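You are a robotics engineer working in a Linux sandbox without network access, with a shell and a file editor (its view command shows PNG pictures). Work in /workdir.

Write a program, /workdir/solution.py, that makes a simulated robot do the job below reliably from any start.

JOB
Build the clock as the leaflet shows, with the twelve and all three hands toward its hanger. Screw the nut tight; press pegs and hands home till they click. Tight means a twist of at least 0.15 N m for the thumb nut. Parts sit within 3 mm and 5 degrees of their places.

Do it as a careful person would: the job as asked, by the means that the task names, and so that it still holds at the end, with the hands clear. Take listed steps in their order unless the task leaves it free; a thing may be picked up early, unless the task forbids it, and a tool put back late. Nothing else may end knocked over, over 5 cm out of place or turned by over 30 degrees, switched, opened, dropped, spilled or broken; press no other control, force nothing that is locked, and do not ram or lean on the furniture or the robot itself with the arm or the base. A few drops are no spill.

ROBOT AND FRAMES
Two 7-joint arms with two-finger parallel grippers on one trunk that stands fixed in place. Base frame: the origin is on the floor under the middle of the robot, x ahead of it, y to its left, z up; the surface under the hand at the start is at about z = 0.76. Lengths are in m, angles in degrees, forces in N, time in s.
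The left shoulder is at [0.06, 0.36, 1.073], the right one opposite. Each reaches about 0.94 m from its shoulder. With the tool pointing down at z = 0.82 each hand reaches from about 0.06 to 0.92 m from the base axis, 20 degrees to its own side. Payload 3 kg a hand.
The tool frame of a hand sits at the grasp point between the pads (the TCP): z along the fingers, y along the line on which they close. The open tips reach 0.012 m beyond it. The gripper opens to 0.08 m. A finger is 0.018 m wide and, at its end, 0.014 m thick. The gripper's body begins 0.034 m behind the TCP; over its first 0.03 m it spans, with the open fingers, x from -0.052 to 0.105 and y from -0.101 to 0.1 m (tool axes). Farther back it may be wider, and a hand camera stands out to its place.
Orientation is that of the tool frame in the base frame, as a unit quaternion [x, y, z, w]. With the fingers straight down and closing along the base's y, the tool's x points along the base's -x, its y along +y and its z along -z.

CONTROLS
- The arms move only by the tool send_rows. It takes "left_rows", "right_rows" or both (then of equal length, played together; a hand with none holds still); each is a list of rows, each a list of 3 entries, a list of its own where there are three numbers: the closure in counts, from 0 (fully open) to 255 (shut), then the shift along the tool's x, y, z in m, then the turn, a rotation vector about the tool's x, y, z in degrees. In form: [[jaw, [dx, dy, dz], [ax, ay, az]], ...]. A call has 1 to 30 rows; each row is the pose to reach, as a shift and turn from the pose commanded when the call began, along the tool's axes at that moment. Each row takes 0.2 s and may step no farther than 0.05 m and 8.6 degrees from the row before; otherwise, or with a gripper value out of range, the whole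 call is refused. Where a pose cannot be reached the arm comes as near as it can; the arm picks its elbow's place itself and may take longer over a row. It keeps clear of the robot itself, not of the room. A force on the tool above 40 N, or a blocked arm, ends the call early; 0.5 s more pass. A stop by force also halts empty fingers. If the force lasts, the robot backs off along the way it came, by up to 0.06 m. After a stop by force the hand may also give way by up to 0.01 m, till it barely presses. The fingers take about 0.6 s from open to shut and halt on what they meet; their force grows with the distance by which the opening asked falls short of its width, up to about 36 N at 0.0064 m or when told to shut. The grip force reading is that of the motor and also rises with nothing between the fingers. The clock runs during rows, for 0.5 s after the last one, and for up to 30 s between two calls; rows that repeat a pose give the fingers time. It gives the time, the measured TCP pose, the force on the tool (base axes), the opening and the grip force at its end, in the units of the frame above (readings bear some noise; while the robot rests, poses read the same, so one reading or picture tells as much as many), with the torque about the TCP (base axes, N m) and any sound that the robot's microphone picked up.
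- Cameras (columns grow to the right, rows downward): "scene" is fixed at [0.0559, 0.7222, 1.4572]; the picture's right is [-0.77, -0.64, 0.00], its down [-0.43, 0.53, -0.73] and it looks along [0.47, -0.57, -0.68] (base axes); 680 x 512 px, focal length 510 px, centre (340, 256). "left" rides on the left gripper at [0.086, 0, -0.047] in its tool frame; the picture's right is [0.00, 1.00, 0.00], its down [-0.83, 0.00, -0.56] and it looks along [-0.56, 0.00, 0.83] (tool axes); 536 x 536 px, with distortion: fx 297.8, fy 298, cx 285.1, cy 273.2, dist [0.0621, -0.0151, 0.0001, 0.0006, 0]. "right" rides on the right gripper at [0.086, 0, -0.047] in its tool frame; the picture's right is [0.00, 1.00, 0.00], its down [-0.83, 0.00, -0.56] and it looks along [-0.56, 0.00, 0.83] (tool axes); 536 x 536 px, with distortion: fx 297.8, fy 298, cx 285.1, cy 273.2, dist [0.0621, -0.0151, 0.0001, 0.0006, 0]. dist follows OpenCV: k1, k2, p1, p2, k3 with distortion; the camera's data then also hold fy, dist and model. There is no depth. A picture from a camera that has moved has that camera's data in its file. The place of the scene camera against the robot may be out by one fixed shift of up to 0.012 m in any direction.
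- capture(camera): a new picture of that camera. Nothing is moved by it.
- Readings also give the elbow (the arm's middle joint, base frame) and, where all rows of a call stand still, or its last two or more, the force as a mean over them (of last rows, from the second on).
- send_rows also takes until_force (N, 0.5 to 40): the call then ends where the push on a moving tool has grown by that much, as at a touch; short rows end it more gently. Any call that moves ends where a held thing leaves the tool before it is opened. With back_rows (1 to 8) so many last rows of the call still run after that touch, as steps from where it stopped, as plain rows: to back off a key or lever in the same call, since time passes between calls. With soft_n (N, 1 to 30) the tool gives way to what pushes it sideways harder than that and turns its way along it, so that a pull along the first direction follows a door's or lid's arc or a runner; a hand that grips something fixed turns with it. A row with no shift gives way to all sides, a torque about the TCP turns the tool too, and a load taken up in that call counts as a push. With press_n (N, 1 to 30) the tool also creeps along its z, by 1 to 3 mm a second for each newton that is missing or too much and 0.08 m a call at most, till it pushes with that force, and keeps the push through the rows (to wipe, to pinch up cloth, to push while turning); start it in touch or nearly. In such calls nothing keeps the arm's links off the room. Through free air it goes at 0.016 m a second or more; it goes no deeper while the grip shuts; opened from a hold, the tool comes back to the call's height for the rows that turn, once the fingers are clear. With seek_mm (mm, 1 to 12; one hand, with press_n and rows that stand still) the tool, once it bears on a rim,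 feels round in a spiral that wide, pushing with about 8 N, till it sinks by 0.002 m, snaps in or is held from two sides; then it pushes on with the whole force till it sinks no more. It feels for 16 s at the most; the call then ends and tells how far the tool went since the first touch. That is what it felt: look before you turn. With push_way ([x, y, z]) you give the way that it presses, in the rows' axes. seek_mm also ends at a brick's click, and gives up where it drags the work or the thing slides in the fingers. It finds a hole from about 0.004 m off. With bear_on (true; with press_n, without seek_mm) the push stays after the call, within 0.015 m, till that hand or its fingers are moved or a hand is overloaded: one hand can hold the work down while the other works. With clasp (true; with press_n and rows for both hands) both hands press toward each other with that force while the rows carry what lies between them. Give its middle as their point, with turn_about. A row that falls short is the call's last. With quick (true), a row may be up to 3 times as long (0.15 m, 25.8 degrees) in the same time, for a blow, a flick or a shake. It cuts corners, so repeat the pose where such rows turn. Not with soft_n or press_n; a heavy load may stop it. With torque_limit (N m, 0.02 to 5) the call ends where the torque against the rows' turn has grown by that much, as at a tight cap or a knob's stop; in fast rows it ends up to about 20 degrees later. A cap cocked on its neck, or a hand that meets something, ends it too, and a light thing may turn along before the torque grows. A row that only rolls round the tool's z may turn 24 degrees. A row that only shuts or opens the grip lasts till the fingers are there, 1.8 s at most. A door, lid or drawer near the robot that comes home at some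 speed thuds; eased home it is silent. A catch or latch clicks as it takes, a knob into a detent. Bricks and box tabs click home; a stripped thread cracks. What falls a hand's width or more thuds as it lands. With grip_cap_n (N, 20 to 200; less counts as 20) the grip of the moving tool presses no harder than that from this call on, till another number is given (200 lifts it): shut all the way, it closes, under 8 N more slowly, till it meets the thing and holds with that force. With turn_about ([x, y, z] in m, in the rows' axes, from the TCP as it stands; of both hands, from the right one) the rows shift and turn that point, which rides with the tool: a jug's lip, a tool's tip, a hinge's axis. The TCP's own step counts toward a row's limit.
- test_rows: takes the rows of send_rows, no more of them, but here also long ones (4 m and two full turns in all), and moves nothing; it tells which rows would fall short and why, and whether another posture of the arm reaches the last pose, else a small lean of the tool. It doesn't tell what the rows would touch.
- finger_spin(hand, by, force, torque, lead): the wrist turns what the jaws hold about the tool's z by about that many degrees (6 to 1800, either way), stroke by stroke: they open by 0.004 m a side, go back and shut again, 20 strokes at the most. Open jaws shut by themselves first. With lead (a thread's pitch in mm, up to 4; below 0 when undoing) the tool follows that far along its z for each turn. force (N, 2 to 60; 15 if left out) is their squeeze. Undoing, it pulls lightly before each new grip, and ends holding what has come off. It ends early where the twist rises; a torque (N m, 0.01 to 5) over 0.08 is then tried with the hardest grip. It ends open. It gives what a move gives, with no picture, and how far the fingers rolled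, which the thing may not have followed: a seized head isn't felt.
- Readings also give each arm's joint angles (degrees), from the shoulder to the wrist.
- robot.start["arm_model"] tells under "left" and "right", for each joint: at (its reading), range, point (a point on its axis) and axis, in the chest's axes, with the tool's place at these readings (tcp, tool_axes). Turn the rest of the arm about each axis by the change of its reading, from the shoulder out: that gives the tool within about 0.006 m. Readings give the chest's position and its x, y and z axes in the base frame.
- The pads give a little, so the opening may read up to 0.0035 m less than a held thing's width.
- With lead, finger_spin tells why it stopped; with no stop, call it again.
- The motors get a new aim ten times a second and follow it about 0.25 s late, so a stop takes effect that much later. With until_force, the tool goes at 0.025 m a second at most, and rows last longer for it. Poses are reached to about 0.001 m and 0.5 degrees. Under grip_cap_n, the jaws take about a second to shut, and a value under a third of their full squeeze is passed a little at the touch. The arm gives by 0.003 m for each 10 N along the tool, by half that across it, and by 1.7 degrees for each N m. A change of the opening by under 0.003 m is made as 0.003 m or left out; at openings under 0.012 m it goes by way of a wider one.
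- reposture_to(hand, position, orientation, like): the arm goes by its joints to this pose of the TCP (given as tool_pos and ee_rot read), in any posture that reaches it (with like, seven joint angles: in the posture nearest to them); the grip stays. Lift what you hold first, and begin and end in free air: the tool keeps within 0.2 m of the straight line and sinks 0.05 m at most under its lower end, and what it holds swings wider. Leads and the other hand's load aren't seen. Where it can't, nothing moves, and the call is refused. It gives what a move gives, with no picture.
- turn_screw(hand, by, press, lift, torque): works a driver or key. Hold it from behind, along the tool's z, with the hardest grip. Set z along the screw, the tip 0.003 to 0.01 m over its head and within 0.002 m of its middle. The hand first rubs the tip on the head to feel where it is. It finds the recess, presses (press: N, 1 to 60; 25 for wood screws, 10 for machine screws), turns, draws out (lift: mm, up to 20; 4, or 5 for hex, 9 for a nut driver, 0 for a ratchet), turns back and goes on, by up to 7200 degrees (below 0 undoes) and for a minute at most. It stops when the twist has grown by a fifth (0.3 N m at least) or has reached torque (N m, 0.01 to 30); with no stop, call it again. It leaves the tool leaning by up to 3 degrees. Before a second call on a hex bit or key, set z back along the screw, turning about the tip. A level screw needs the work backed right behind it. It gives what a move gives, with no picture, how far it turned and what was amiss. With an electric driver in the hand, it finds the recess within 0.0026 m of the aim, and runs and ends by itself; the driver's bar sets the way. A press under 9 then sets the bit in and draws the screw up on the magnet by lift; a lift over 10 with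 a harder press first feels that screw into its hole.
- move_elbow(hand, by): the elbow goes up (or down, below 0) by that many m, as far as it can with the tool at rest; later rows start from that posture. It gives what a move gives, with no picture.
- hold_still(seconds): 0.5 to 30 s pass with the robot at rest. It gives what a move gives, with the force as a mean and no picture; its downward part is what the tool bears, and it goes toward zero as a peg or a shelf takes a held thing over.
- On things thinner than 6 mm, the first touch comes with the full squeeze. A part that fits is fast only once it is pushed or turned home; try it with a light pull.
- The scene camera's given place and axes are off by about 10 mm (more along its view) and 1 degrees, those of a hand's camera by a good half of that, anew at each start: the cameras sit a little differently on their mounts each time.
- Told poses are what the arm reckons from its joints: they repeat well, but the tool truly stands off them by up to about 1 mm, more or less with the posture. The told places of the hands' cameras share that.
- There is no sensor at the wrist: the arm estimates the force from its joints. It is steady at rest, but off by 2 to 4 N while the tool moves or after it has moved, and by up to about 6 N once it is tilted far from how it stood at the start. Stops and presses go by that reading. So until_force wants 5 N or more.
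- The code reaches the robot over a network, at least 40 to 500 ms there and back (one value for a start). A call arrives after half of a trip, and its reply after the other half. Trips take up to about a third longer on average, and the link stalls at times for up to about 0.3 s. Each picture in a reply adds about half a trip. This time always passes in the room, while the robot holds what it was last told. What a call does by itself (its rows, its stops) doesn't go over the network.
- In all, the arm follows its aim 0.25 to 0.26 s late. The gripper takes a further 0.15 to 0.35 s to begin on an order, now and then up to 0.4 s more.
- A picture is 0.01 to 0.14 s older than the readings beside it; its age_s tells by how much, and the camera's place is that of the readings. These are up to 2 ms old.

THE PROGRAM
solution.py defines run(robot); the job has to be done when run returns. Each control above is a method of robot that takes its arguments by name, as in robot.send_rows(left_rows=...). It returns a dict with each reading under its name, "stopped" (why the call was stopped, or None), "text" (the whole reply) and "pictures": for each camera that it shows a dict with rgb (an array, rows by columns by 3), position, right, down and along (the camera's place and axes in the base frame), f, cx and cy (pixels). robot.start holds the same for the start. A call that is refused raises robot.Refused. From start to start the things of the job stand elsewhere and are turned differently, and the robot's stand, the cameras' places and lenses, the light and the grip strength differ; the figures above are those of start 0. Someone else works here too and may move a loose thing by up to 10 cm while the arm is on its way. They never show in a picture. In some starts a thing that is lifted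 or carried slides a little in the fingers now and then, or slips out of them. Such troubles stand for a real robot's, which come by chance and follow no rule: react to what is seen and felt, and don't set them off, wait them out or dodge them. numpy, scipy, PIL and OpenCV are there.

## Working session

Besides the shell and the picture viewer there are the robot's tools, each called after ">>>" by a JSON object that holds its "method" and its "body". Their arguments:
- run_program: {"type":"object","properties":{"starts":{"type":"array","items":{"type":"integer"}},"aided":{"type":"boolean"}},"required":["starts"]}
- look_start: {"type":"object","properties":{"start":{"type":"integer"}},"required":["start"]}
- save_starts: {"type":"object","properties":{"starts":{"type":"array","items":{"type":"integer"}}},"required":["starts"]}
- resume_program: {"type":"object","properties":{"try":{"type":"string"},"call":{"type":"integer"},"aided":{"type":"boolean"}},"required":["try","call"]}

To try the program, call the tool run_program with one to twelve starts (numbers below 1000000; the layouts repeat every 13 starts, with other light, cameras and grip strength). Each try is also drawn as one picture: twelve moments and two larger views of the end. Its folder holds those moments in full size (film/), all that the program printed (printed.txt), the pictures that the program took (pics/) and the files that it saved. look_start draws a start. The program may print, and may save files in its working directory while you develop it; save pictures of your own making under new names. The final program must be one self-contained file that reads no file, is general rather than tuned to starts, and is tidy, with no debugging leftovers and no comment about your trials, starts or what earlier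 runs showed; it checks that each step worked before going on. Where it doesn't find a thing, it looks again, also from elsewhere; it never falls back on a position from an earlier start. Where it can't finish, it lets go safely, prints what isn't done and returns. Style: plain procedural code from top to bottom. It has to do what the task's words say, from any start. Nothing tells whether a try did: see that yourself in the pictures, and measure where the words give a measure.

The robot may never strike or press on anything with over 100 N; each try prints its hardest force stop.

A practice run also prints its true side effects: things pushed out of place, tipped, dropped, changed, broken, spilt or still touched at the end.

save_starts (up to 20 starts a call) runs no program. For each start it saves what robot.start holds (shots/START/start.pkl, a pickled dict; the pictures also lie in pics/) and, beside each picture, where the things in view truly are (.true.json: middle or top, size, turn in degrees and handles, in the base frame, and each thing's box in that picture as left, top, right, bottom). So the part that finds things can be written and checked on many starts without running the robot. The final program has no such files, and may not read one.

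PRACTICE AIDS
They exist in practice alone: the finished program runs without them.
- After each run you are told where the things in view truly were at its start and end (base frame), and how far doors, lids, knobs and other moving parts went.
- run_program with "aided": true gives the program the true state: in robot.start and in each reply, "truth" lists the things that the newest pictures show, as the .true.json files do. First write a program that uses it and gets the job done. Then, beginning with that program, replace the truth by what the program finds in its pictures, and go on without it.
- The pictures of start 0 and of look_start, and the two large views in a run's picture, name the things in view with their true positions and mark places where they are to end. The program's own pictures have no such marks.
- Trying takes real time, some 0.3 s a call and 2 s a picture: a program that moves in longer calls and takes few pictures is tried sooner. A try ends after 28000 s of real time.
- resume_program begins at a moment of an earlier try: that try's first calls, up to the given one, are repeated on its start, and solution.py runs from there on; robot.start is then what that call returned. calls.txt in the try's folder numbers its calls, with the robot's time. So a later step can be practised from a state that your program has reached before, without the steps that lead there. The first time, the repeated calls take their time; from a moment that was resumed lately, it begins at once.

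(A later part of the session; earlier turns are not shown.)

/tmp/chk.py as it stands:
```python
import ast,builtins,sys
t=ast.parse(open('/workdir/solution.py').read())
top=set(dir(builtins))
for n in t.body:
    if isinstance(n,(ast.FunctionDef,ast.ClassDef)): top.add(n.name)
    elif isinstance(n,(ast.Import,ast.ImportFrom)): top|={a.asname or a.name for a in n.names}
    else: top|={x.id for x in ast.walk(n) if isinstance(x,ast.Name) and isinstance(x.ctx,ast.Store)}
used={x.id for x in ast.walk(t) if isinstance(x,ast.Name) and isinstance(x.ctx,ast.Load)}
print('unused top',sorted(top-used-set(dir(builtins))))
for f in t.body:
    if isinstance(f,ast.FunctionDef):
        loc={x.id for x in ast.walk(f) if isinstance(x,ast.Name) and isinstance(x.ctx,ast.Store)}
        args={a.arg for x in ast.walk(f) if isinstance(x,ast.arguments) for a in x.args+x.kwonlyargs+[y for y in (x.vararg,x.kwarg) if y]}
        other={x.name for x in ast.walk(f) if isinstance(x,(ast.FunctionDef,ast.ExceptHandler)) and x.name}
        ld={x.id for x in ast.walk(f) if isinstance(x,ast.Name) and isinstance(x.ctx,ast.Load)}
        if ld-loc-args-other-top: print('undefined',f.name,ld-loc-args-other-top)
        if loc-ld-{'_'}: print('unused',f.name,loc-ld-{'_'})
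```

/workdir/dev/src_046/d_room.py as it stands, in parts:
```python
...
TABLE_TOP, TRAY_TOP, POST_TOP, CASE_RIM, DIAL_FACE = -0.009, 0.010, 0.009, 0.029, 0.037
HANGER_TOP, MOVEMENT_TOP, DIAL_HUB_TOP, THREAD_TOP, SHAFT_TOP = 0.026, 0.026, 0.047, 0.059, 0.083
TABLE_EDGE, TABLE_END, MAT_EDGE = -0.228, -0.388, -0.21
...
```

```bash
cd /workdir; sed -i 's/^HANGER_TOP, MOVEMENT_TOP, DIAL_HUB_TOP, THREAD_TOP, SHAFT_TOP = 0.026, 0.026, 0.047, 0.059, 0.083/HANGER_TOP, DIAL_HUB_TOP, THREAD_TOP, SHAFT_TOP = 0.026, 0.047, 0.059, 0.083/' dev/src/d_room.py; dev/build.sh final; python /tmp/chk.py; awk 'length>120' solution.py; sed -n 505,520p solution.py; cp solution.py dev/solution_049.py; cp -r dev/src dev/src_049
```

```text
2477 solution.py
unused top ['run']


# ---------------------------------------------------------------- what stands in the way

TABLE_HEIGHT = 0.76
# Heights over the mat, and outlines in the board frame as (x, y, half length, half width, radius).
TABLE_TOP, TRAY_TOP, POST_TOP, CASE_RIM, DIAL_FACE = -0.009, 0.010, 0.009, 0.029, 0.037
HANGER_TOP, DIAL_HUB_TOP, THREAD_TOP, SHAFT_TOP = 0.026, 0.047, 0.059, 0.083
TABLE_EDGE, TABLE_END, MAT_EDGE = -0.228, -0.388, -0.21
TABLE = (TABLE_EDGE + 1, TABLE_END + 1, 1, 1, 0)
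MAT = (MAT_EDGE + 0.165, 0.225, 0.165, 0.42, 0)
TRAY = (0, 0, 0.0625, 0.085, 0)
POSTS = ((0.015, -0.145), (-0.045, -0.145))
WALL = (0, -1.43, 2, 1, 0)
SHELF = (0.78, 0.69, 0.5, 1, 0)     # the back of the table, where tall things stand
FURNITURE_LEEWAY = -0.02            # wall, shelf and leaflet are reckoned this much too large
```

>>> {"method": "run_program", "body": {"starts": [224,225,226,227,228,229,230,231,232,233,234,235]}}

```text
start 224: the program ran to its end; ended at 1515 s after 787 calls; force stops 2, the hardest at 40 N; side effects: none; picture: runs/049_start224/film.png
truly, at the start (base frame, m): rubber washer middle [0.645, -0.27, 0.779], turned -90.0 degrees; clock dial middle [0.639, 0.42, 0.778], turned -19.0 degrees; brass washer middle [0.585, -0.27, 0.779], turned -90.0 degrees; thumb nut middle [0.738, -0.249, 0.773], turned -29.0 degrees; gold hour peg middle [0.422, 0.019, 0.776], turned 92.0 degrees; gold hour peg middle [0.741, 0.112, 0.776], turned -58.0 degrees; red hour peg middle [0.46, -0.144, 0.776], turned 141.0 degrees; gold hour peg middle [0.548, -0.141, 0.776], turned -28.0 degrees; gold hour peg middle [0.537, -0.316, 0.776], turned 116.0 degrees; red hour peg middle [0.623, -0.226, 0.776], turned 158.0 degrees; gold hour peg middle [0.63, -0.147, 0.781], turned -90.0 degrees; gold hour peg middle [0.586, -0.103, 0.781], turned -90.0 degrees; red hour peg middle [0.713, -0.02, 0.776], turned -69.0 degrees; gold hour peg middle [0.484, -0.277, 0.776], turned 95.0 degrees; gold hour peg middle [0.427, -0.174, 0.776], turned -105.0 degrees; red hour peg middle [0.716, -0.155, 0.776], turned -3.0 degrees
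truly, at the end (base frame, m): clock dial middle [0.573, 0.1, 0.807], turned -91.0 degrees; thumb nut middle [0.573, 0.1, 0.822], turned 132.0 degrees; gold hour peg middle [0.636, 0.135, 0.809], turned -8.0 degrees; gold hour peg middle [0.61, 0.162, 0.808], turned 165.0 degrees; gold hour peg middle [0.511, 0.137, 0.809], turned -17.0 degrees; red hour peg middle [0.574, 0.172, 0.808], turned -46.0 degrees; gold hour peg middle [0.536, 0.039, 0.809], turned -134.0 degrees; gold hour peg middle [0.51, 0.065, 0.809], turned -90.0 degrees; red hour peg middle [0.501, 0.102, 0.809], turned 166.0 degrees; gold hour peg middle [0.538, 0.163, 0.808], turned -61.0 degrees; gold hour peg middle [0.608, 0.037, 0.808], turned 151.0 degrees; red hour peg middle [0.572, 0.028, 0.808], turned -178.0 degrees; hour hand middle [0.595, 0.099, 0.832], turned -92.0 degrees; minute hand middle [0.61, 0.099, 0.842], turned -91.0 degrees; second hand middle [0.612, 0.1, 0.852], turned -90.0 degrees; clock case middle [0.592, 0.1, 0.81], turned -90.0 degrees
Setback: the fingers did not close on the gold peg.
Setback: the gold peg slipped out of the fingers.
The clock is built.

start 225: the program ran to its end; ended at 1517 s after 770 calls; force stops 0; side effects: none; picture: runs/049_start225/film.png
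truly, at the start (base frame, m): rubber washer middle [0.495, -0.37, 0.779], turned -90.0 degrees; clock dial middle [0.497, 0.313, 0.778], turned 174.0 degrees; brass washer middle [0.435, -0.37, 0.779], turned -90.0 degrees; gold hour peg middle [0.406, -0.218, 0.776], turned -141.0 degrees; gold hour peg middle [0.636, -0.128, 0.767], turned 177.0 degrees; red hour peg middle [0.48, -0.203, 0.781], turned -90.0 degrees; gold hour peg middle [0.321, -0.258, 0.776], turned 148.0 degrees; gold hour peg middle [0.48, -0.428, 0.767], turned -18.0 degrees; red hour peg middle [0.417, -0.435, 0.767], turned -111.0 degrees; gold hour peg middle [0.26, -0.13, 0.767], turned 154.0 degrees; gold hour peg middle [0.292, 0.045, 0.776], turned 148.0 degrees; red hour peg middle [0.579, -0.173, 0.776], turned 149.0 degrees; gold hour peg middle [0.531, -0.455, 0.767], turned 93.0 degrees; gold hour peg middle [0.48, -0.159, 0.781], turned -90.0 degrees; red hour peg middle [0.633, -0.162, 0.767], turned -125.0 degrees; hour hand middle [0.355, -0.161, 0.773], turned -180.0 degrees
truly, at the end (base frame, m): clock dial middle [0.42, -0.001, 0.807], turned -90.0 degrees; thumb nut middle [0.42, 0.0, 0.822], turned -154.0 degrees; gold hour peg middle [0.483, 0.036, 0.808], turned 179.0 degrees; gold hour peg middle [0.385, -0.063, 0.808], turned 106.0 degrees; red hour peg middle [0.492, 0.0, 0.808], turned -89.0 degrees; gold hour peg middle [0.358, -0.037, 0.808], turned -151.0 degrees; gold hour peg middle [0.456, 0.062, 0.808], turned 137.0 degrees; red hour peg middle [0.348, -0.001, 0.808], turned 134.0 degrees; gold hour peg middle [0.483, -0.036, 0.808], turned 76.0 degrees; gold hour peg middle [0.384, 0.062, 0.808], turned 119.0 degrees; red hour peg middle [0.421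, -0.073, 0.808], turned -91.0 degrees; gold hour peg middle [0.358, 0.035, 0.808], turned 44.0 degrees; gold hour peg middle [0.457, -0.063, 0.808], turned -120.0 degrees; red hour peg middle [0.42, 0.071, 0.808], turned -45.0 degrees; hour hand middle [0.442, 0.0, 0.832], turned -89.0 degrees; minute hand middle [0.457, -0.001, 0.842], turned -91.0 degrees
Setback: the fingers did not close on the gold peg.
The clock is built.

start 226: the program ran to its end; ended at 1214 s after 752 calls; force stops 0; side effects: none; picture: runs/049_start226/film.png
truly, at the start (base frame, m): rubber washer middle [0.645, -0.27, 0.779], turned -90.0 degrees; clock dial middle [0.625, 0.335, 0.778], turned 50.0 degrees; brass washer middle [0.585, -0.27, 0.779], turned -90.0 degrees; thumb nut middle [0.588, -0.415, 0.764], turned -21.0 degrees; gold hour peg middle [0.411, 0.114, 0.767], turned 128.0 degrees; gold hour peg middle [0.759, -0.171, 0.767], turned -8.0 degrees; red hour peg middle [0.534, -0.158, 0.776], turned -2.0 degrees; gold hour peg middle [0.431, -0.19, 0.776], turned 14.0 degrees; gold hour peg middle [0.537, -0.267, 0.776], turned -110.0 degrees; red hour peg middle [0.722, -0.269, 0.776], turned 7.0 degrees; gold hour peg middle [0.538, -0.129, 0.776], turned 58.0 degrees; gold hour peg middle [0.586, -0.103, 0.781], turned -90.0 degrees; red hour peg middle [0.728, 0.062, 0.776], turned 55.0 degrees; gold hour peg middle [0.61, -0.229, 0.776], turned 17.0 degrees; gold hour peg middle [0.425, -0.075, 0.776], turned -42.0 degrees; red hour peg middle [0.795, -0.303, 0.767], turned -58.0 degrees
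truly, at the end (base frame, m): clock dial middle [0.573, 0.1, 0.807], turned -91.0 degrees; thumb nut middle [0.573, 0.1, 0.822], turned 0.0 degrees; gold hour peg middle [0.609, 0.038, 0.808], turned -148.0 degrees; gold hour peg middle [0.512, 0.137, 0.808], turned -120.0 degrees; red hour peg middle [0.575, 0.172, 0.809], turned -106.0 degrees; gold hour peg middle [0.537, 0.039, 0.808], turned 147.0 degrees; gold hour peg middle [0.538, 0.163, 0.808], turned 119.0 degrees; red hour peg middle [0.501, 0.101, 0.808], turned 167.0 degrees; gold hour peg middle [0.511, 0.065, 0.808], turned 152.0 degrees; gold hour peg middle [0.635, 0.064, 0.808], turned -105.0 degrees; red hour peg middle [0.645, 0.099, 0.808], turned 108.0 degrees; gold hour peg middle [0.636, 0.136, 0.808], turned 87.0 degrees; gold hour peg middle [0.61, 0.162, 0.809], turned 152.0 degrees; red hour peg middle [0.573, 0.028, 0.808], turned -133.0 degrees; hour hand middle [0.594, 0.1, 0.832], turned -89.0 degrees; minute hand middle [0.609, 0.1, 0.842], turned -91.0 degrees
Setback: the nut slipped out of the fingers.
The clock is built.

start 227: the program ran to its end; ended at 1181 s after 675 calls; force stops 0; side effects: none; picture: runs/049_start227/film.png
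truly, at the start (base frame, m): rubber washer middle [0.645, -0.27, 0.779], turned -90.0 degrees; clock dial middle [0.638, 0.389, 0.778], turned -101.0 degrees; brass washer middle [0.585, -0.27, 0.779], turned -90.0 degrees; thumb nut middle [0.674, -0.36, 0.764], turned 114.0 degrees; gold hour peg middle [0.542, -0.139, 0.776], turned 168.0 degrees; gold hour peg middle [0.78, -0.216, 0.767], turned -3.0 degrees; red hour peg middle [0.63, -0.103, 0.781], turned -90.0 degrees; gold hour peg middle [0.586, -0.147, 0.781], turned -90.0 degrees; gold hour peg middle [0.536, -0.215, 0.776], turned -175.0 degrees; red hour peg middle [0.488, -0.276, 0.776], turned 180.0 degrees; gold hour peg middle [0.63, -0.147, 0.781], turned -90.0 degrees; gold hour peg middle [0.467, -0.136, 0.776], turned -164.0 degrees; red hour peg middle [0.729, 0.124, 0.776], turned 167.0 degrees; gold hour peg middle [0.568, -0.37, 0.767], turned 20.0 degrees; gold hour peg middle [0.63, -0.059, 0.781], turned -90.0 degrees; red hour peg middle [0.771, -0.079, 0.767], turned 145.0 degrees
truly, at the end (base frame, m): clock dial middle [0.572, 0.099, 0.807], turned -90.0 degrees; thumb nut middle [0.572, 0.099, 0.822], turned 172.0 degrees; gold hour peg middle [0.608, 0.161, 0.808], turned -164.0 degrees; gold hour peg middle [0.509, 0.063, 0.808], turned 180.0 degrees; red hour peg middle [0.644, 0.099, 0.809], turned -119.0 degrees; gold hour peg middle [0.536, 0.036, 0.808], turned -134.0 degrees; gold hour peg middle [0.536, 0.161, 0.808], turned -148.0 degrees; red hour peg middle [0.572, 0.171, 0.808], turned -163.0 degrees; gold hour peg middle [0.608, 0.036, 0.808], turned -105.0 degrees; gold hour peg middle [0.634, 0.135, 0.809], turned 118.0 degrees; red hour peg middle [0.5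, 0.099, 0.808], turned 94.0 degrees; gold hour peg middle [0.509, 0.135, 0.809], turned -47.0 degrees; gold hour peg middle [0.634, 0.063, 0.808], turned -59.0 degrees; red hour peg middle [0.572, 0.027, 0.808], turned -102.0 degrees; hour hand middle [0.594, 0.099, 0.832], turned -90.0 degrees; minute hand middle [0.609, 0.099, 0.842], turned -90.0 degrees
The clock is built.

start 228: the program ran to its end; ended at 3762 s after 2036 calls; force stops 0; side effects: none; picture: runs/049_start228/film.png
truly, at the start (base frame, m): rubber washer middle [0.645, -0.27, 0.779], turned -90.0 degrees; clock dial middle [0.591, 0.441, 0.778], turned -7.0 degrees; brass washer middle [0.585, -0.27, 0.779], turned -90.0 degrees; thumb nut middle [0.506, -0.327, 0.77], turned 106.0 degrees; gold hour peg middle [0.428, -0.177, 0.776], turned 151.0 degrees; gold hour peg middle [0.722, -0.075, 0.776], turned 39.0 degrees; red hour peg middle [0.553, -0.126, 0.776], turned 104.0 degrees; gold hour peg middle [0.477, -0.145, 0.776], turned 177.0 degrees; gold hour peg middle [0.658, -0.335, 0.769], turned -77.0 degrees; red hour peg middle [0.734, -0.317, 0.776], turned 68.0 degrees; gold hour peg middle [0.63, -0.147, 0.781], turned -90.0 degrees; gold hour peg middle [0.586, -0.103, 0.781], turned -90.0 degrees; red hour peg middle [0.769, 0.119, 0.767], turned 47.0 degrees; gold hour peg middle [0.566, -0.36, 0.767], turned 142.0 degrees; gold hour peg middle [0.437, -0.235, 0.776], turned 95.0 degrees; red hour peg middle [0.783, -0.132, 0.767], turned 172.0 degrees
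truly, at the end (base frame, m): clock dial middle [0.571, 0.099, 0.807], turned -90.0 degrees; thumb nut middle [0.572, 0.1, 0.822], turned 146.0 degrees; gold hour peg middle [0.509, 0.063, 0.808], turned 129.0 degrees; gold hour peg middle [0.535, 0.162, 0.808], turned 121.0 degrees; red hour peg middle [0.499, 0.099, 0.808], turned 106.0 degrees; gold hour peg middle [0.633, 0.136, 0.808], turned -148.0 degrees; gold hour peg middle [0.607, 0.162, 0.808], turned 77.0 degrees; red hour peg middle [0.643, 0.1, 0.808], turned 166.0 degrees; gold hour peg middle [0.634, 0.064, 0.808], turned -105.0 degrees; red hour peg middle [0.571, 0.171, 0.808], turned -75.0 degrees; gold hour peg middle [0.509, 0.135, 0.809], turned -46.0 degrees; gold hour peg middle [0.535, 0.037, 0.808], turned 166.0 degrees; red hour peg middle [0.571, 0.027, 0.808], turned -15.0 degrees; hour hand middle [0.593, 0.1, 0.832], turned -90.0 degrees; minute hand middle [0.608, 0.1, 0.842], turned -89.0 degrees; second hand middle [0.543, 0.414, 0.772], turned 113.0 degrees
Setback: the fingers did not close on the nut.
Setback: the nut does not go down the shaft.
Setback: the second hand does not come to lie the right way up.
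Setback: the second hand does not come to lie the right way up.
Setback: the second hand is not where it was.
Setback: the second hand does not come to lie the right way up.
Setback: the second hand does not come to lie the right way up.
Setback: the second hand does not come to lie the right way up.
Setback: the second hand does not come to lie the right way up.
Setback: the second hand does not come to lie the right way up.
Not done: second hand.

start 229: the program ran to its end; ended at 1347 s after 705 calls; force stops 0; side effects: none; picture: runs/049_start229/film.png
truly, at the start (base frame, m): rubber washer middle [0.645, -0.27, 0.779], turned -90.0 degrees; clock dial middle [0.625, 0.335, 0.778], turned 50.0 degrees; brass washer middle [0.585, -0.27, 0.779], turned -90.0 degrees; thumb nut middle [0.524, -0.305, 0.773], turned 90.0 degrees; gold hour peg middle [0.586, -0.059, 0.781], turned -90.0 degrees; gold hour peg middle [0.784, -0.115, 0.767], turned -178.0 degrees; red hour peg middle [0.432, -0.203, 0.776], turned 99.0 degrees; gold hour peg middle [0.425, -0.152, 0.776], turned 37.0 degrees; gold hour peg middle [0.725, -0.206, 0.776], turned 108.0 degrees; red hour peg middle [0.559, -0.357, 0.767], turned 100.0 degrees; gold hour peg middle [0.63, -0.147, 0.781], turned -90.0 degrees; gold hour peg middle [0.472, -0.16, 0.776], turned 132.0 degrees; red hour peg middle [0.684, -0.022, 0.776], turned -179.0 degrees; gold hour peg middle [0.599, -0.366, 0.767], turned -126.0 degrees; gold hour peg middle [0.402, -0.066, 0.767], turned -176.0 degrees; red hour peg middle [0.764, -0.062, 0.767], turned 21.0 degrees
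truly, at the end (base frame, m): clock dial middle [0.571, 0.1, 0.807], turned -91.0 degrees; thumb nut middle [0.57, 0.1, 0.822], turned -140.0 degrees; gold hour peg middle [0.536, 0.163, 0.808], turned -62.0 degrees; red hour peg middle [0.499, 0.102, 0.808], turned -107.0 degrees; gold hour peg middle [0.608, 0.162, 0.808], turned -107.0 degrees; gold hour peg middle [0.509, 0.137, 0.808], turned -19.0 degrees; red hour peg middle [0.572, 0.172, 0.808], turned -57.0 degrees; gold hour peg middle [0.534, 0.039, 0.808], turned -151.0 degrees; gold hour peg middle [0.634, 0.135, 0.809], turned -152.0 degrees; red hour peg middle [0.643, 0.099, 0.809], turned -136.0 degrees; gold hour peg middle [0.508, 0.065, 0.808], turned 180.0 degrees; red hour peg middle [0.57, 0.028, 0.808], turned -92.0 degrees; hour hand middle [0.591, 0.1, 0.832], turned -90.0 degrees; minute hand middle [0.606, 0.101, 0.842], turned -89.0 degrees; second hand middle [0.609, 0.101, 0.852], turned -89.0 degrees; clock case middle [0.588, 0.1, 0.81], turned -90.0 degrees
The clock is built.

start 230: the program ran to its end; ended at 1279 s after 803 calls; force stops 1, the hardest at 40 N; side effects: none; picture: runs/049_start230/film.png
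truly, at the start (base frame, m): rubber washer middle [0.645, -0.27, 0.779], turned -90.0 degrees; clock dial middle [0.625, 0.335, 0.778], turned 50.0 degrees; brass washer middle [0.585, -0.27, 0.779], turned -90.0 degrees; thumb nut middle [0.488, -0.294, 0.773], turned 88.0 degrees; gold hour peg middle [0.434, 0.151, 0.776], turned 90.0 degrees; gold hour peg middle [0.736, 0.105, 0.776], turned -67.0 degrees; red hour peg middle [0.548, -0.151, 0.776], turned -130.0 degrees; gold hour peg middle [0.586, -0.147, 0.781], turned -90.0 degrees; gold hour peg middle [0.714, -0.193, 0.776], turned -85.0 degrees; red hour peg middle [0.705, -0.281, 0.776], turned 18.0 degrees; gold hour peg middle [0.47, -0.15, 0.776], turned 168.0 degrees; gold hour peg middle [0.406, 0.078, 0.767], turned 75.0 degrees; red hour peg middle [0.769, -0.13, 0.767], turned -126.0 degrees; gold hour peg middle [0.569, -0.233, 0.776], turned -178.0 degrees; gold hour peg middle [0.657, -0.029, 0.776], turned -91.0 degrees; red hour peg middle [0.785, -0.063, 0.767], turned 105.0 degrees
truly, at the end (base frame, m): clock dial middle [0.571, 0.1, 0.807], turned -91.0 degrees; thumb nut middle [0.571, 0.1, 0.822], turned -142.0 degrees; gold hour peg middle [0.608, 0.162, 0.808], turned 175.0 degrees; gold hour peg middle [0.51, 0.137, 0.809], turned 164.0 degrees; red hour peg middle [0.572, 0.172, 0.808], turned 0.0 degrees; gold hour peg middle [0.607, 0.037, 0.808], turned -102.0 degrees; gold hour peg middle [0.509, 0.065, 0.808], turned -92.0 degrees; red hour peg middle [0.571, 0.028, 0.808], turned -163.0 degrees; gold hour peg middle [0.634, 0.135, 0.808], turned -150.0 degrees; red hour peg middle [0.643, 0.099, 0.808], turned 133.0 degrees; gold hour peg middle [0.535, 0.038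, 0.808], turned -76.0 degrees; gold hour peg middle [0.536, 0.163, 0.808], turned 121.0 degrees; red hour peg middle [0.499, 0.101, 0.808], turned 137.0 degrees; hour hand middle [0.592, 0.101, 0.832], turned -87.0 degrees; minute hand middle [0.607, 0.1, 0.842], turned -90.0 degrees; second hand middle [0.61, 0.1, 0.852], turned -91.0 degrees
The clock is built.

start 231: the program ran to its end; ended at 1196 s after 637 calls; force stops 0; side effects: none; picture: runs/049_start231/film.png
truly, at the start (base frame, m): rubber washer middle [0.595, -0.32, 0.779], turned -90.0 degrees; clock dial middle [0.575, 0.285, 0.778], turned 50.0 degrees; brass washer middle [0.535, -0.32, 0.779], turned -90.0 degrees; thumb nut middle [0.48, -0.28, 0.773], turned -75.0 degrees; gold hour peg middle [0.536, -0.109, 0.781], turned -90.0 degrees; gold hour peg middle [0.715, -0.202, 0.767], turned 22.0 degrees; red hour peg middle [0.58, -0.153, 0.781], turned -90.0 degrees; gold hour peg middle [0.383, -0.279, 0.776], turned -29.0 degrees; gold hour peg middle [0.534, -0.28, 0.776], turned 87.0 degrees; red hour peg middle [0.664, -0.239, 0.776], turned 21.0 degrees; gold hour peg middle [0.58, -0.197, 0.781], turned -90.0 degrees; gold hour peg middle [0.359, -0.064, 0.767], turned -114.0 degrees; red hour peg middle [0.674, 0.024, 0.776], turned 134.0 degrees; gold hour peg middle [0.581, -0.39, 0.769], turned -93.0 degrees; gold hour peg middle [0.58, -0.109, 0.781], turned -90.0 degrees; red hour peg middle [0.739, -0.252, 0.767], turned 86.0 degrees
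truly, at the end (base frame, m): clock dial middle [0.524, 0.049, 0.807], turned -91.0 degrees; thumb nut middle [0.523, 0.05, 0.822], turned 48.0 degrees; gold hour peg middle [0.487, -0.012, 0.808], turned -30.0 degrees; gold hour peg middle [0.489, 0.112, 0.809], turned -149.0 degrees; red hour peg middle [0.596, 0.048, 0.808], turned -44.0 degrees; gold hour peg middle [0.561, 0.111, 0.808], turned 166.0 degrees; gold hour peg middle [0.462, 0.086, 0.809], turned -119.0 degrees; red hour peg middle [0.452, 0.051, 0.808], turned -134.0 degrees; gold hour peg middle [0.559, -0.014, 0.808], turned -75.0 degrees; gold hour peg middle [0.586, 0.012, 0.808], turned 75.0 degrees; red hour peg middle [0.523, -0.023, 0.809], turned -180.0 degrees; gold hour peg middle [0.587, 0.084, 0.809], turned 85.0 degrees; gold hour peg middle [0.461, 0.015, 0.808], turned -105.0 degrees; red hour peg middle [0.525, 0.121, 0.808], turned -123.0 degrees; hour hand middle [0.544, 0.05, 0.832], turned -89.0 degrees; minute hand middle [0.559, 0.051, 0.842], turned -88.0 degrees
The clock is built.

start 232: the program ran to its end; ended at 1388 s after 884 calls; force stops 0; side effects: none; picture: runs/049_start232/film.png
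truly, at the start (base frame, m): rubber washer middle [0.645, -0.27, 0.779], turned -90.0 degrees; clock dial middle [0.597, 0.353, 0.778], turned 98.0 degrees; brass washer middle [0.585, -0.27, 0.779], turned -90.0 degrees; thumb nut middle [0.646, -0.316, 0.773], turned -69.0 degrees; gold hour peg middle [0.405, 0.154, 0.767], turned 178.0 degrees; gold hour peg middle [0.794, -0.035, 0.767], turned -95.0 degrees; red hour peg middle [0.521, 0.216, 0.776], turned 49.0 degrees; gold hour peg middle [0.487, -0.145, 0.776], turned 45.0 degrees; gold hour peg middle [0.452, -0.256, 0.776], turned 101.0 degrees; red hour peg middle [0.731, -0.361, 0.767], turned -36.0 degrees; gold hour peg middle [0.546, -0.131, 0.776], turned 114.0 degrees; gold hour peg middle [0.586, -0.103, 0.781], turned -90.0 degrees; red hour peg middle [0.718, -0.078, 0.776], turned 85.0 degrees; gold hour peg middle [0.594, -0.318, 0.776], turned 113.0 degrees; gold hour peg middle [0.63, -0.059, 0.781], turned -90.0 degrees; red hour peg middle [0.736, -0.125, 0.776], turned 91.0 degrees
truly, at the end (base frame, m): clock dial middle [0.57, 0.1, 0.807], turned -90.0 degrees; thumb nut middle [0.571, 0.099, 0.822], turned -68.0 degrees; gold hour peg middle [0.633, 0.064, 0.808], turned 46.0 degrees; gold hour peg middle [0.633, 0.136, 0.809], turned 120.0 degrees; red hour peg middle [0.57, 0.172, 0.808], turned 106.0 degrees; gold hour peg middle [0.534, 0.162, 0.808], turned 180.0 degrees; gold hour peg middle [0.606, 0.162, 0.808], turned -107.0 degrees; red hour peg middle [0.643, 0.1, 0.809], turned 180.0 degrees; gold hour peg middle [0.508, 0.135, 0.809], turned -75.0 degrees; gold hour peg middle [0.535, 0.037, 0.808], turned -89.0 degrees; red hour peg middle [0.498, 0.099, 0.808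], turned 136.0 degrees; gold hour peg middle [0.508, 0.063, 0.808], turned -119.0 degrees; gold hour peg middle [0.607, 0.038, 0.808], turned -90.0 degrees; red hour peg middle [0.571, 0.028, 0.808], turned -106.0 degrees; hour hand middle [0.592, 0.1, 0.832], turned -89.0 degrees; minute hand middle [0.607, 0.1, 0.842], turned -89.0 degrees
Setback: the gold peg does not stand in the hole of the 7.
Setback: the peg sits askew in the fingers.
Setback: the fingers did not close on the gold peg.
The clock is built.

start 233: the program ran to its end; ended at 1420 s after 738 calls; force stops 0; side effects: none; picture: runs/049_start233/film.png
truly, at the start (base frame, m): rubber washer middle [0.545, -0.37, 0.779], turned -90.0 degrees; clock dial middle [0.552, 0.344, 0.778], turned -79.0 degrees; brass washer middle [0.485, -0.37, 0.779], turned -90.0 degrees; thumb nut middle [0.594, -0.343, 0.773], turned 160.0 degrees; gold hour peg middle [0.486, -0.159, 0.781], turned -90.0 degrees; gold hour peg middle [0.606, -0.191, 0.776], turned -8.0 degrees; red hour peg middle [0.346, 0.032, 0.776], turned 125.0 degrees; gold hour peg middle [0.486, -0.247, 0.781], turned -90.0 degrees; gold hour peg middle [0.514, -0.463, 0.767], turned -178.0 degrees; red hour peg middle [0.379, -0.36, 0.776], turned 111.0 degrees; gold hour peg middle [0.328, -0.283, 0.776], turned 93.0 degrees; gold hour peg middle [0.486, -0.203, 0.781], turned -90.0 degrees; red hour peg middle [0.703, -0.192, 0.767], turned 112.0 degrees; gold hour peg middle [0.623, -0.413, 0.776], turned 80.0 degrees; gold hour peg middle [0.53, -0.159, 0.781], turned -90.0 degrees; red hour peg middle [0.635, -0.105, 0.776], turned 12.0 degrees
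truly, at the end (base frame, m): clock dial middle [0.472, 0.001, 0.807], turned -90.0 degrees; brass washer middle [0.472, 0.001, 0.817], turned -15.0 degrees; thumb nut middle [0.472, 0.0, 0.822], turned -85.0 degrees; gold hour peg middle [0.534, -0.036, 0.808], turned 178.0 degrees; gold hour peg middle [0.534, 0.036, 0.809], turned -150.0 degrees; red hour peg middle [0.472, 0.073, 0.809], turned -74.0 degrees; gold hour peg middle [0.409, -0.035, 0.809], turned -60.0 degrees; gold hour peg middle [0.436, 0.063, 0.808], turned 151.0 degrees; red hour peg middle [0.4, 0.001, 0.809], turned 117.0 degrees; gold hour peg middle [0.508, 0.063, 0.809], turned -163.0 degrees; gold hour peg middle [0.436, -0.061, 0.808], turned -150.0 degrees; red hour peg middle [0.472, -0.071, 0.808], turned -136.0 degrees; gold hour peg middle [0.41, 0.037, 0.808], turned -46.0 degrees; gold hour peg middle [0.508, -0.062, 0.808], turned -90.0 degrees; red hour peg middle [0.544, 0.0, 0.808], turned -162.0 degrees; hour hand middle [0.493, 0.004, 0.832], turned -81.0 degrees
Setback: the fingers did not close on the dial.
Setback: the gold peg does not stand in the hole of the 11.
The clock is built.

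start 234: the program ran to its end; ended at 1340 s after 733 calls; force stops 0; side effects: none; picture: runs/049_start234/film.png
truly, at the start (base frame, m): rubber washer middle [0.495, -0.27, 0.779], turned -90.0 degrees; clock dial middle [0.474, 0.387, 0.778], turned 38.0 degrees; brass washer middle [0.435, -0.27, 0.779], turned -90.0 degrees; thumb nut middle [0.525, -0.315, 0.773], turned -42.0 degrees; gold hour peg middle [0.273, 0.043, 0.776], turned 66.0 degrees; gold hour peg middle [0.64, -0.036, 0.767], turned 103.0 degrees; red hour peg middle [0.48, -0.103, 0.781], turned -90.0 degrees; gold hour peg middle [0.436, -0.147, 0.781], turned -90.0 degrees; gold hour peg middle [0.482, -0.363, 0.767], turned 45.0 degrees; red hour peg middle [0.414, -0.352, 0.767], turned 88.0 degrees; gold hour peg middle [0.48, -0.147, 0.781], turned -90.0 degrees; gold hour peg middle [0.436, -0.103, 0.781], turned -90.0 degrees; red hour peg middle [0.654, -0.159, 0.767], turned 81.0 degrees; gold hour peg middle [0.39, -0.228, 0.776], turned 107.0 degrees; gold hour peg middle [0.272, -0.12, 0.776], turned 137.0 degrees; red hour peg middle [0.551, -0.053, 0.776], turned -2.0 degrees
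truly, at the end (base frame, m): clock dial middle [0.423, 0.1, 0.807], turned -90.0 degrees; thumb nut middle [0.423, 0.1, 0.822], turned 43.0 degrees; gold hour peg middle [0.36, 0.065, 0.808], turned 123.0 degrees; gold hour peg middle [0.485, 0.136, 0.808], turned 179.0 degrees; red hour peg middle [0.495, 0.1, 0.809], turned -60.0 degrees; gold hour peg middle [0.458, 0.038, 0.808], turned -60.0 degrees; gold hour peg middle [0.361, 0.137, 0.808], turned -47.0 degrees; red hour peg middle [0.351, 0.101, 0.808], turned 58.0 degrees; gold hour peg middle [0.485, 0.064, 0.808], turned 180.0 degrees; gold hour peg middle [0.386, 0.038, 0.808], turned -60.0 degrees; red hour peg middle [0.422, 0.028, 0.808], turned -134.0 degrees; gold hour peg middle [0.459, 0.162, 0.808], turned 167.0 degrees; gold hour peg middle [0.387, 0.163, 0.808], turned -148.0 degrees; red hour peg middle [0.423, 0.172, 0.808], turned 11.0 degrees; hour hand middle [0.444, 0.1, 0.832], turned -90.0 degrees; minute hand middle [0.459, 0.1, 0.842], turned -90.0 degrees
Setback: the fingers did not close on the red peg.
Setback: the fingers did not close on the red peg.
The clock is built.

start 235: the program ran to its end; ended at 1239 s after 738 calls; force stops 0; side effects: none; picture: runs/049_start235/film.png
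truly, at the start (base frame, m): rubber washer middle [0.645, -0.27, 0.779], turned -90.0 degrees; clock dial middle [0.59, 0.488, 0.778], turned -120.0 degrees; brass washer middle [0.585, -0.27, 0.779], turned -90.0 degrees; thumb nut middle [0.551, -0.198, 0.773], turned 178.0 degrees; gold hour peg middle [0.406, 0.155, 0.767], turned 138.0 degrees; gold hour peg middle [0.746, 0.073, 0.776], turned 64.0 degrees; red hour peg middle [0.658, -0.025, 0.776], turned 118.0 degrees; gold hour peg middle [0.423, -0.057, 0.776], turned -115.0 degrees; gold hour peg middle [0.716, -0.25, 0.776], turned 128.0 degrees; red hour peg middle [0.724, -0.205, 0.776], turned 179.0 degrees; gold hour peg middle [0.558, -0.127, 0.776], turned 151.0 degrees; gold hour peg middle [0.427, 0.087, 0.776], turned 70.0 degrees; red hour peg middle [0.779, -0.101, 0.767], turned -39.0 degrees; gold hour peg middle [0.582, -0.341, 0.767], turned 20.0 degrees; gold hour peg middle [0.63, -0.059, 0.781], turned -90.0 degrees; red hour peg middle [0.764, -0.323, 0.767], turned -14.0 degrees
truly, at the end (base frame, m): clock dial middle [0.573, 0.101, 0.807], turned -91.0 degrees; thumb nut middle [0.573, 0.101, 0.822], turned -128.0 degrees; gold hour peg middle [0.609, 0.163, 0.808], turned -165.0 degrees; red hour peg middle [0.573, 0.173, 0.809], turned 167.0 degrees; gold hour peg middle [0.536, 0.039, 0.808], turned -137.0 degrees; gold hour peg middle [0.635, 0.136, 0.808], turned 178.0 degrees; red hour peg middle [0.501, 0.102, 0.808], turned -165.0 degrees; gold hour peg middle [0.537, 0.164, 0.808], turned -118.0 degrees; gold hour peg middle [0.511, 0.138, 0.808], turned 139.0 degrees; red hour peg middle [0.572, 0.029, 0.809], turned 74.0 degrees; gold hour peg middle [0.51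, 0.066, 0.809], turned 152.0 degrees; gold hour peg middle [0.608, 0.038, 0.808], turned -44.0 degrees; hour hand middle [0.594, 0.101, 0.832], turned -88.0 degrees; minute hand middle [0.609, 0.101, 0.842], turned -90.0 degrees; second hand middle [0.612, 0.101, 0.852], turned -90.0 degrees; clock case middle [0.591, 0.101, 0.81], turned -90.0 degrees
The clock is built.
```

```bash
cd /workdir; nproc; uptime; for d in runs/049_start2*; do echo $d $(stat -c %y $d/printed.txt | cut -c12-19) $(ls $d/pics | grep -c png) $(stat -c %y $d/pics/$(ls $d/pics | head -1) | cut -c12-19); done; cat runs/049_start228/printed.txt | head -30; cat runs/049_start233/printed.txt | head; grep -n "^def " dev/src/g_steps.py dev/src/f_grip.py
```

```text
2
 16:53:29 up 21:45,  0 users,  load average: 0.05, 0.02, 0.05
runs/049_start224 15:45:52 170 00:00:00
runs/049_start225 15:47:47 162 00:00:00
runs/049_start226 15:40:25 170 00:00:00
runs/049_start227 15:41:57 136 00:00:00
runs/049_start228 16:49:10 373 00:00:00
runs/049_start229 15:42:51 152 00:00:00
runs/049_start230 15:42:15 164 00:00:00
runs/049_start231 15:38:54 138 00:00:00
runs/049_start232 15:46:47 188 00:00:00
runs/049_start233 15:46:53 164 00:00:00
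runs/049_start234 15:39:44 159 00:00:00
runs/049_start235 15:40:53 157 00:00:00
Setback: the fingers did not close on the nut.
Setback: the nut does not go down the shaft.
Setback: the second hand does not come to lie the right way up.
Setback: the second hand does not come to lie the right way up.
Setback: the second hand is not where it was.
Setback: the second hand does not come to lie the right way up.
Setback: the second hand does not come to lie the right way up.
Setback: the second hand does not come to lie the right way up.
Setback: the second hand does not come to lie the right way up.
Setback: the second hand does not come to lie the right way up.
Not done: second hand.
Setback: the fingers did not close on the dial.
Setback: the gold peg does not stand in the hole of the 11.
The clock is built.
dev/src/g_steps.py:11:def views_of_clock(arm, swing=0):
dev/src/g_steps.py:22:def darker_disc(view, centre):
dev/src/g_steps.py:30:def seen_on_shaft(name, views):
dev/src/g_steps.py:58:def see_held_dial(view):
dev/src/g_steps.py:67:def load_height(arm):
dev/src/g_steps.py:71:def feel_in(arm, force, width):
dev/src/g_steps.py:76:def hold_over_shaft(arm, gap):
dev/src/g_steps.py:86:def lower_onto_shaft(arm, height):
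dev/src/g_steps.py:124:def nudge(arm):
dev/src/g_steps.py:134:def leave_shaft(arm):
dev/src/g_steps.py:139:def inspect_shaft(name, arm):
dev/src/g_steps.py:151:def find_on_shaft(name, arm):
dev/src/g_steps.py:158:def bring_to_shaft(name, height, again):
dev/src/g_steps.py:169:def close_on_shaft(arm, at, opening, yaws):
dev/src/g_steps.py:180:def press_from_above(arm, top, opening, yaws):
dev/src/g_steps.py:190:def turn_to_hanger(arm, name, pose):
dev/src/g_steps.py:203:def off_hanger(pose):
dev/src/g_steps.py:207:def fit_washer(name, again):
dev/src/g_steps.py:214:def fit_dial(name, again):
dev/src/g_steps.py:234:def spin_nut(arm, degrees, **limits):
dev/src/g_steps.py:242:def spin_tight(arm):
dev/src/g_steps.py:252:def close_on_nut(arm):
dev/src/g_steps.py:260:def take_nut_off(arm):
dev/src/g_steps.py:276:def measure_clock(arm):
dev/src/g_steps.py:289:def rests_on_thread(arm):
dev/src/g_steps.py:296:def tighten_nut(again):
dev/src/g_steps.py:318:def screw_nut(name, again):
dev/src/g_steps.py:331:def press_hand(name, again):
dev/src/g_steps.py:356:def track_dial(view):
dev/src/g_steps.py:367:def peg_stands(arm, hour):
dev/src/g_steps.py:377:def tip_of_peg(arm):
dev/src/g_steps.py:382:def touch_with_peg(arm, spot):
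dev/src/g_steps.py:393:def press_peg(arm, rows, **limits):
dev/src/g_steps.py:397:def see_tip(view):
dev/src/g_steps.py:420:def insert_peg(arm, hour):
dev/src/g_steps.py:451:def set_peg(hour, again):
dev/src/g_steps.py:471:def room_to_roll(part):
dev/src/g_steps.py:480:def secure_edge_pegs(_, again):
dev/src/g_steps.py:494:def start_up(robot):
dev/src/g_steps.py:509:def take_stock(_, again):
dev/src/g_steps.py:523:def clear_hands():
dev/src/g_steps.py:534:def draw_back(_, again):
dev/src/g_steps.py:541:def attempt(step, subject):
dev/src/g_steps.py:556:def run(robot):
dev/src/f_grip.py:14:def grips_from_above(part):
dev/src/f_grip.py:37:def grips_from_the_side(part):
dev/src/f_grip.py:61:def peg_lean(axis):
dev/src/f_grip.py:66:def grip_options(part, shift_only):
dev/src/f_grip.py:85:def crowding(points, axes, solids):
dev/src/f_grip.py:97:def solids_near(at, target=None):
dev/src/f_grip.py:102:def effort(arm, joints):
dev/src/f_grip.py:111:def hold_of(part, grip):
dev/src/f_grip.py:125:def plan_grip(part, goal, shift_only, before=None):
dev/src/f_grip.py:151:def alike(first, second, distance, degrees):
dev/src/f_grip.py:156:def holding_axes(load, yaw):
dev/src/f_grip.py:163:def plan_placing(arm, load, goal):
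dev/src/f_grip.py:185:def forget(part):
dev/src/f_grip.py:189:def find_twelve(dial):
dev/src/f_grip.py:200:def look_again_at_dial(dial, views):
dev/src/f_grip.py:206:def look_again(part, views):
dev/src/f_grip.py:231:def approach(part, goal, shift_only=False):
dev/src/f_grip.py:272:def fingers_close_on(arm, width, squash=0):
dev/src/f_grip.py:277:def pick_up(part, grip):
dev/src/f_grip.py:301:def see_load(view):
dev/src/f_grip.py:316:def free_spots(near, room):
dev/src/f_grip.py:326:def put_down(arm):
dev/src/f_grip.py:367:def let_go(arm, opening):
dev/src/f_grip.py:372:def tip_over(arm, part):
dev/src/f_grip.py:386:def pushes(part, bearing):
dev/src/f_grip.py:400:def rolls(part, bearing):
dev/src/f_grip.py:421:def plan_shove(part):
dev/src/f_grip.py:451:def shove(part):
dev/src/f_grip.py:470:def work_free(part):
dev/src/f_grip.py:479:def set_aside(part):
dev/src/f_grip.py:489:def taking_pose(giver):
dev/src/f_grip.py:505:def hand_over(giver):
dev/src/f_grip.py:541:def next_candidate(name):
dev/src/f_grip.py:553:def fetch(name, goal):
dev/src/f_grip.py:575:def handiness(part):
```

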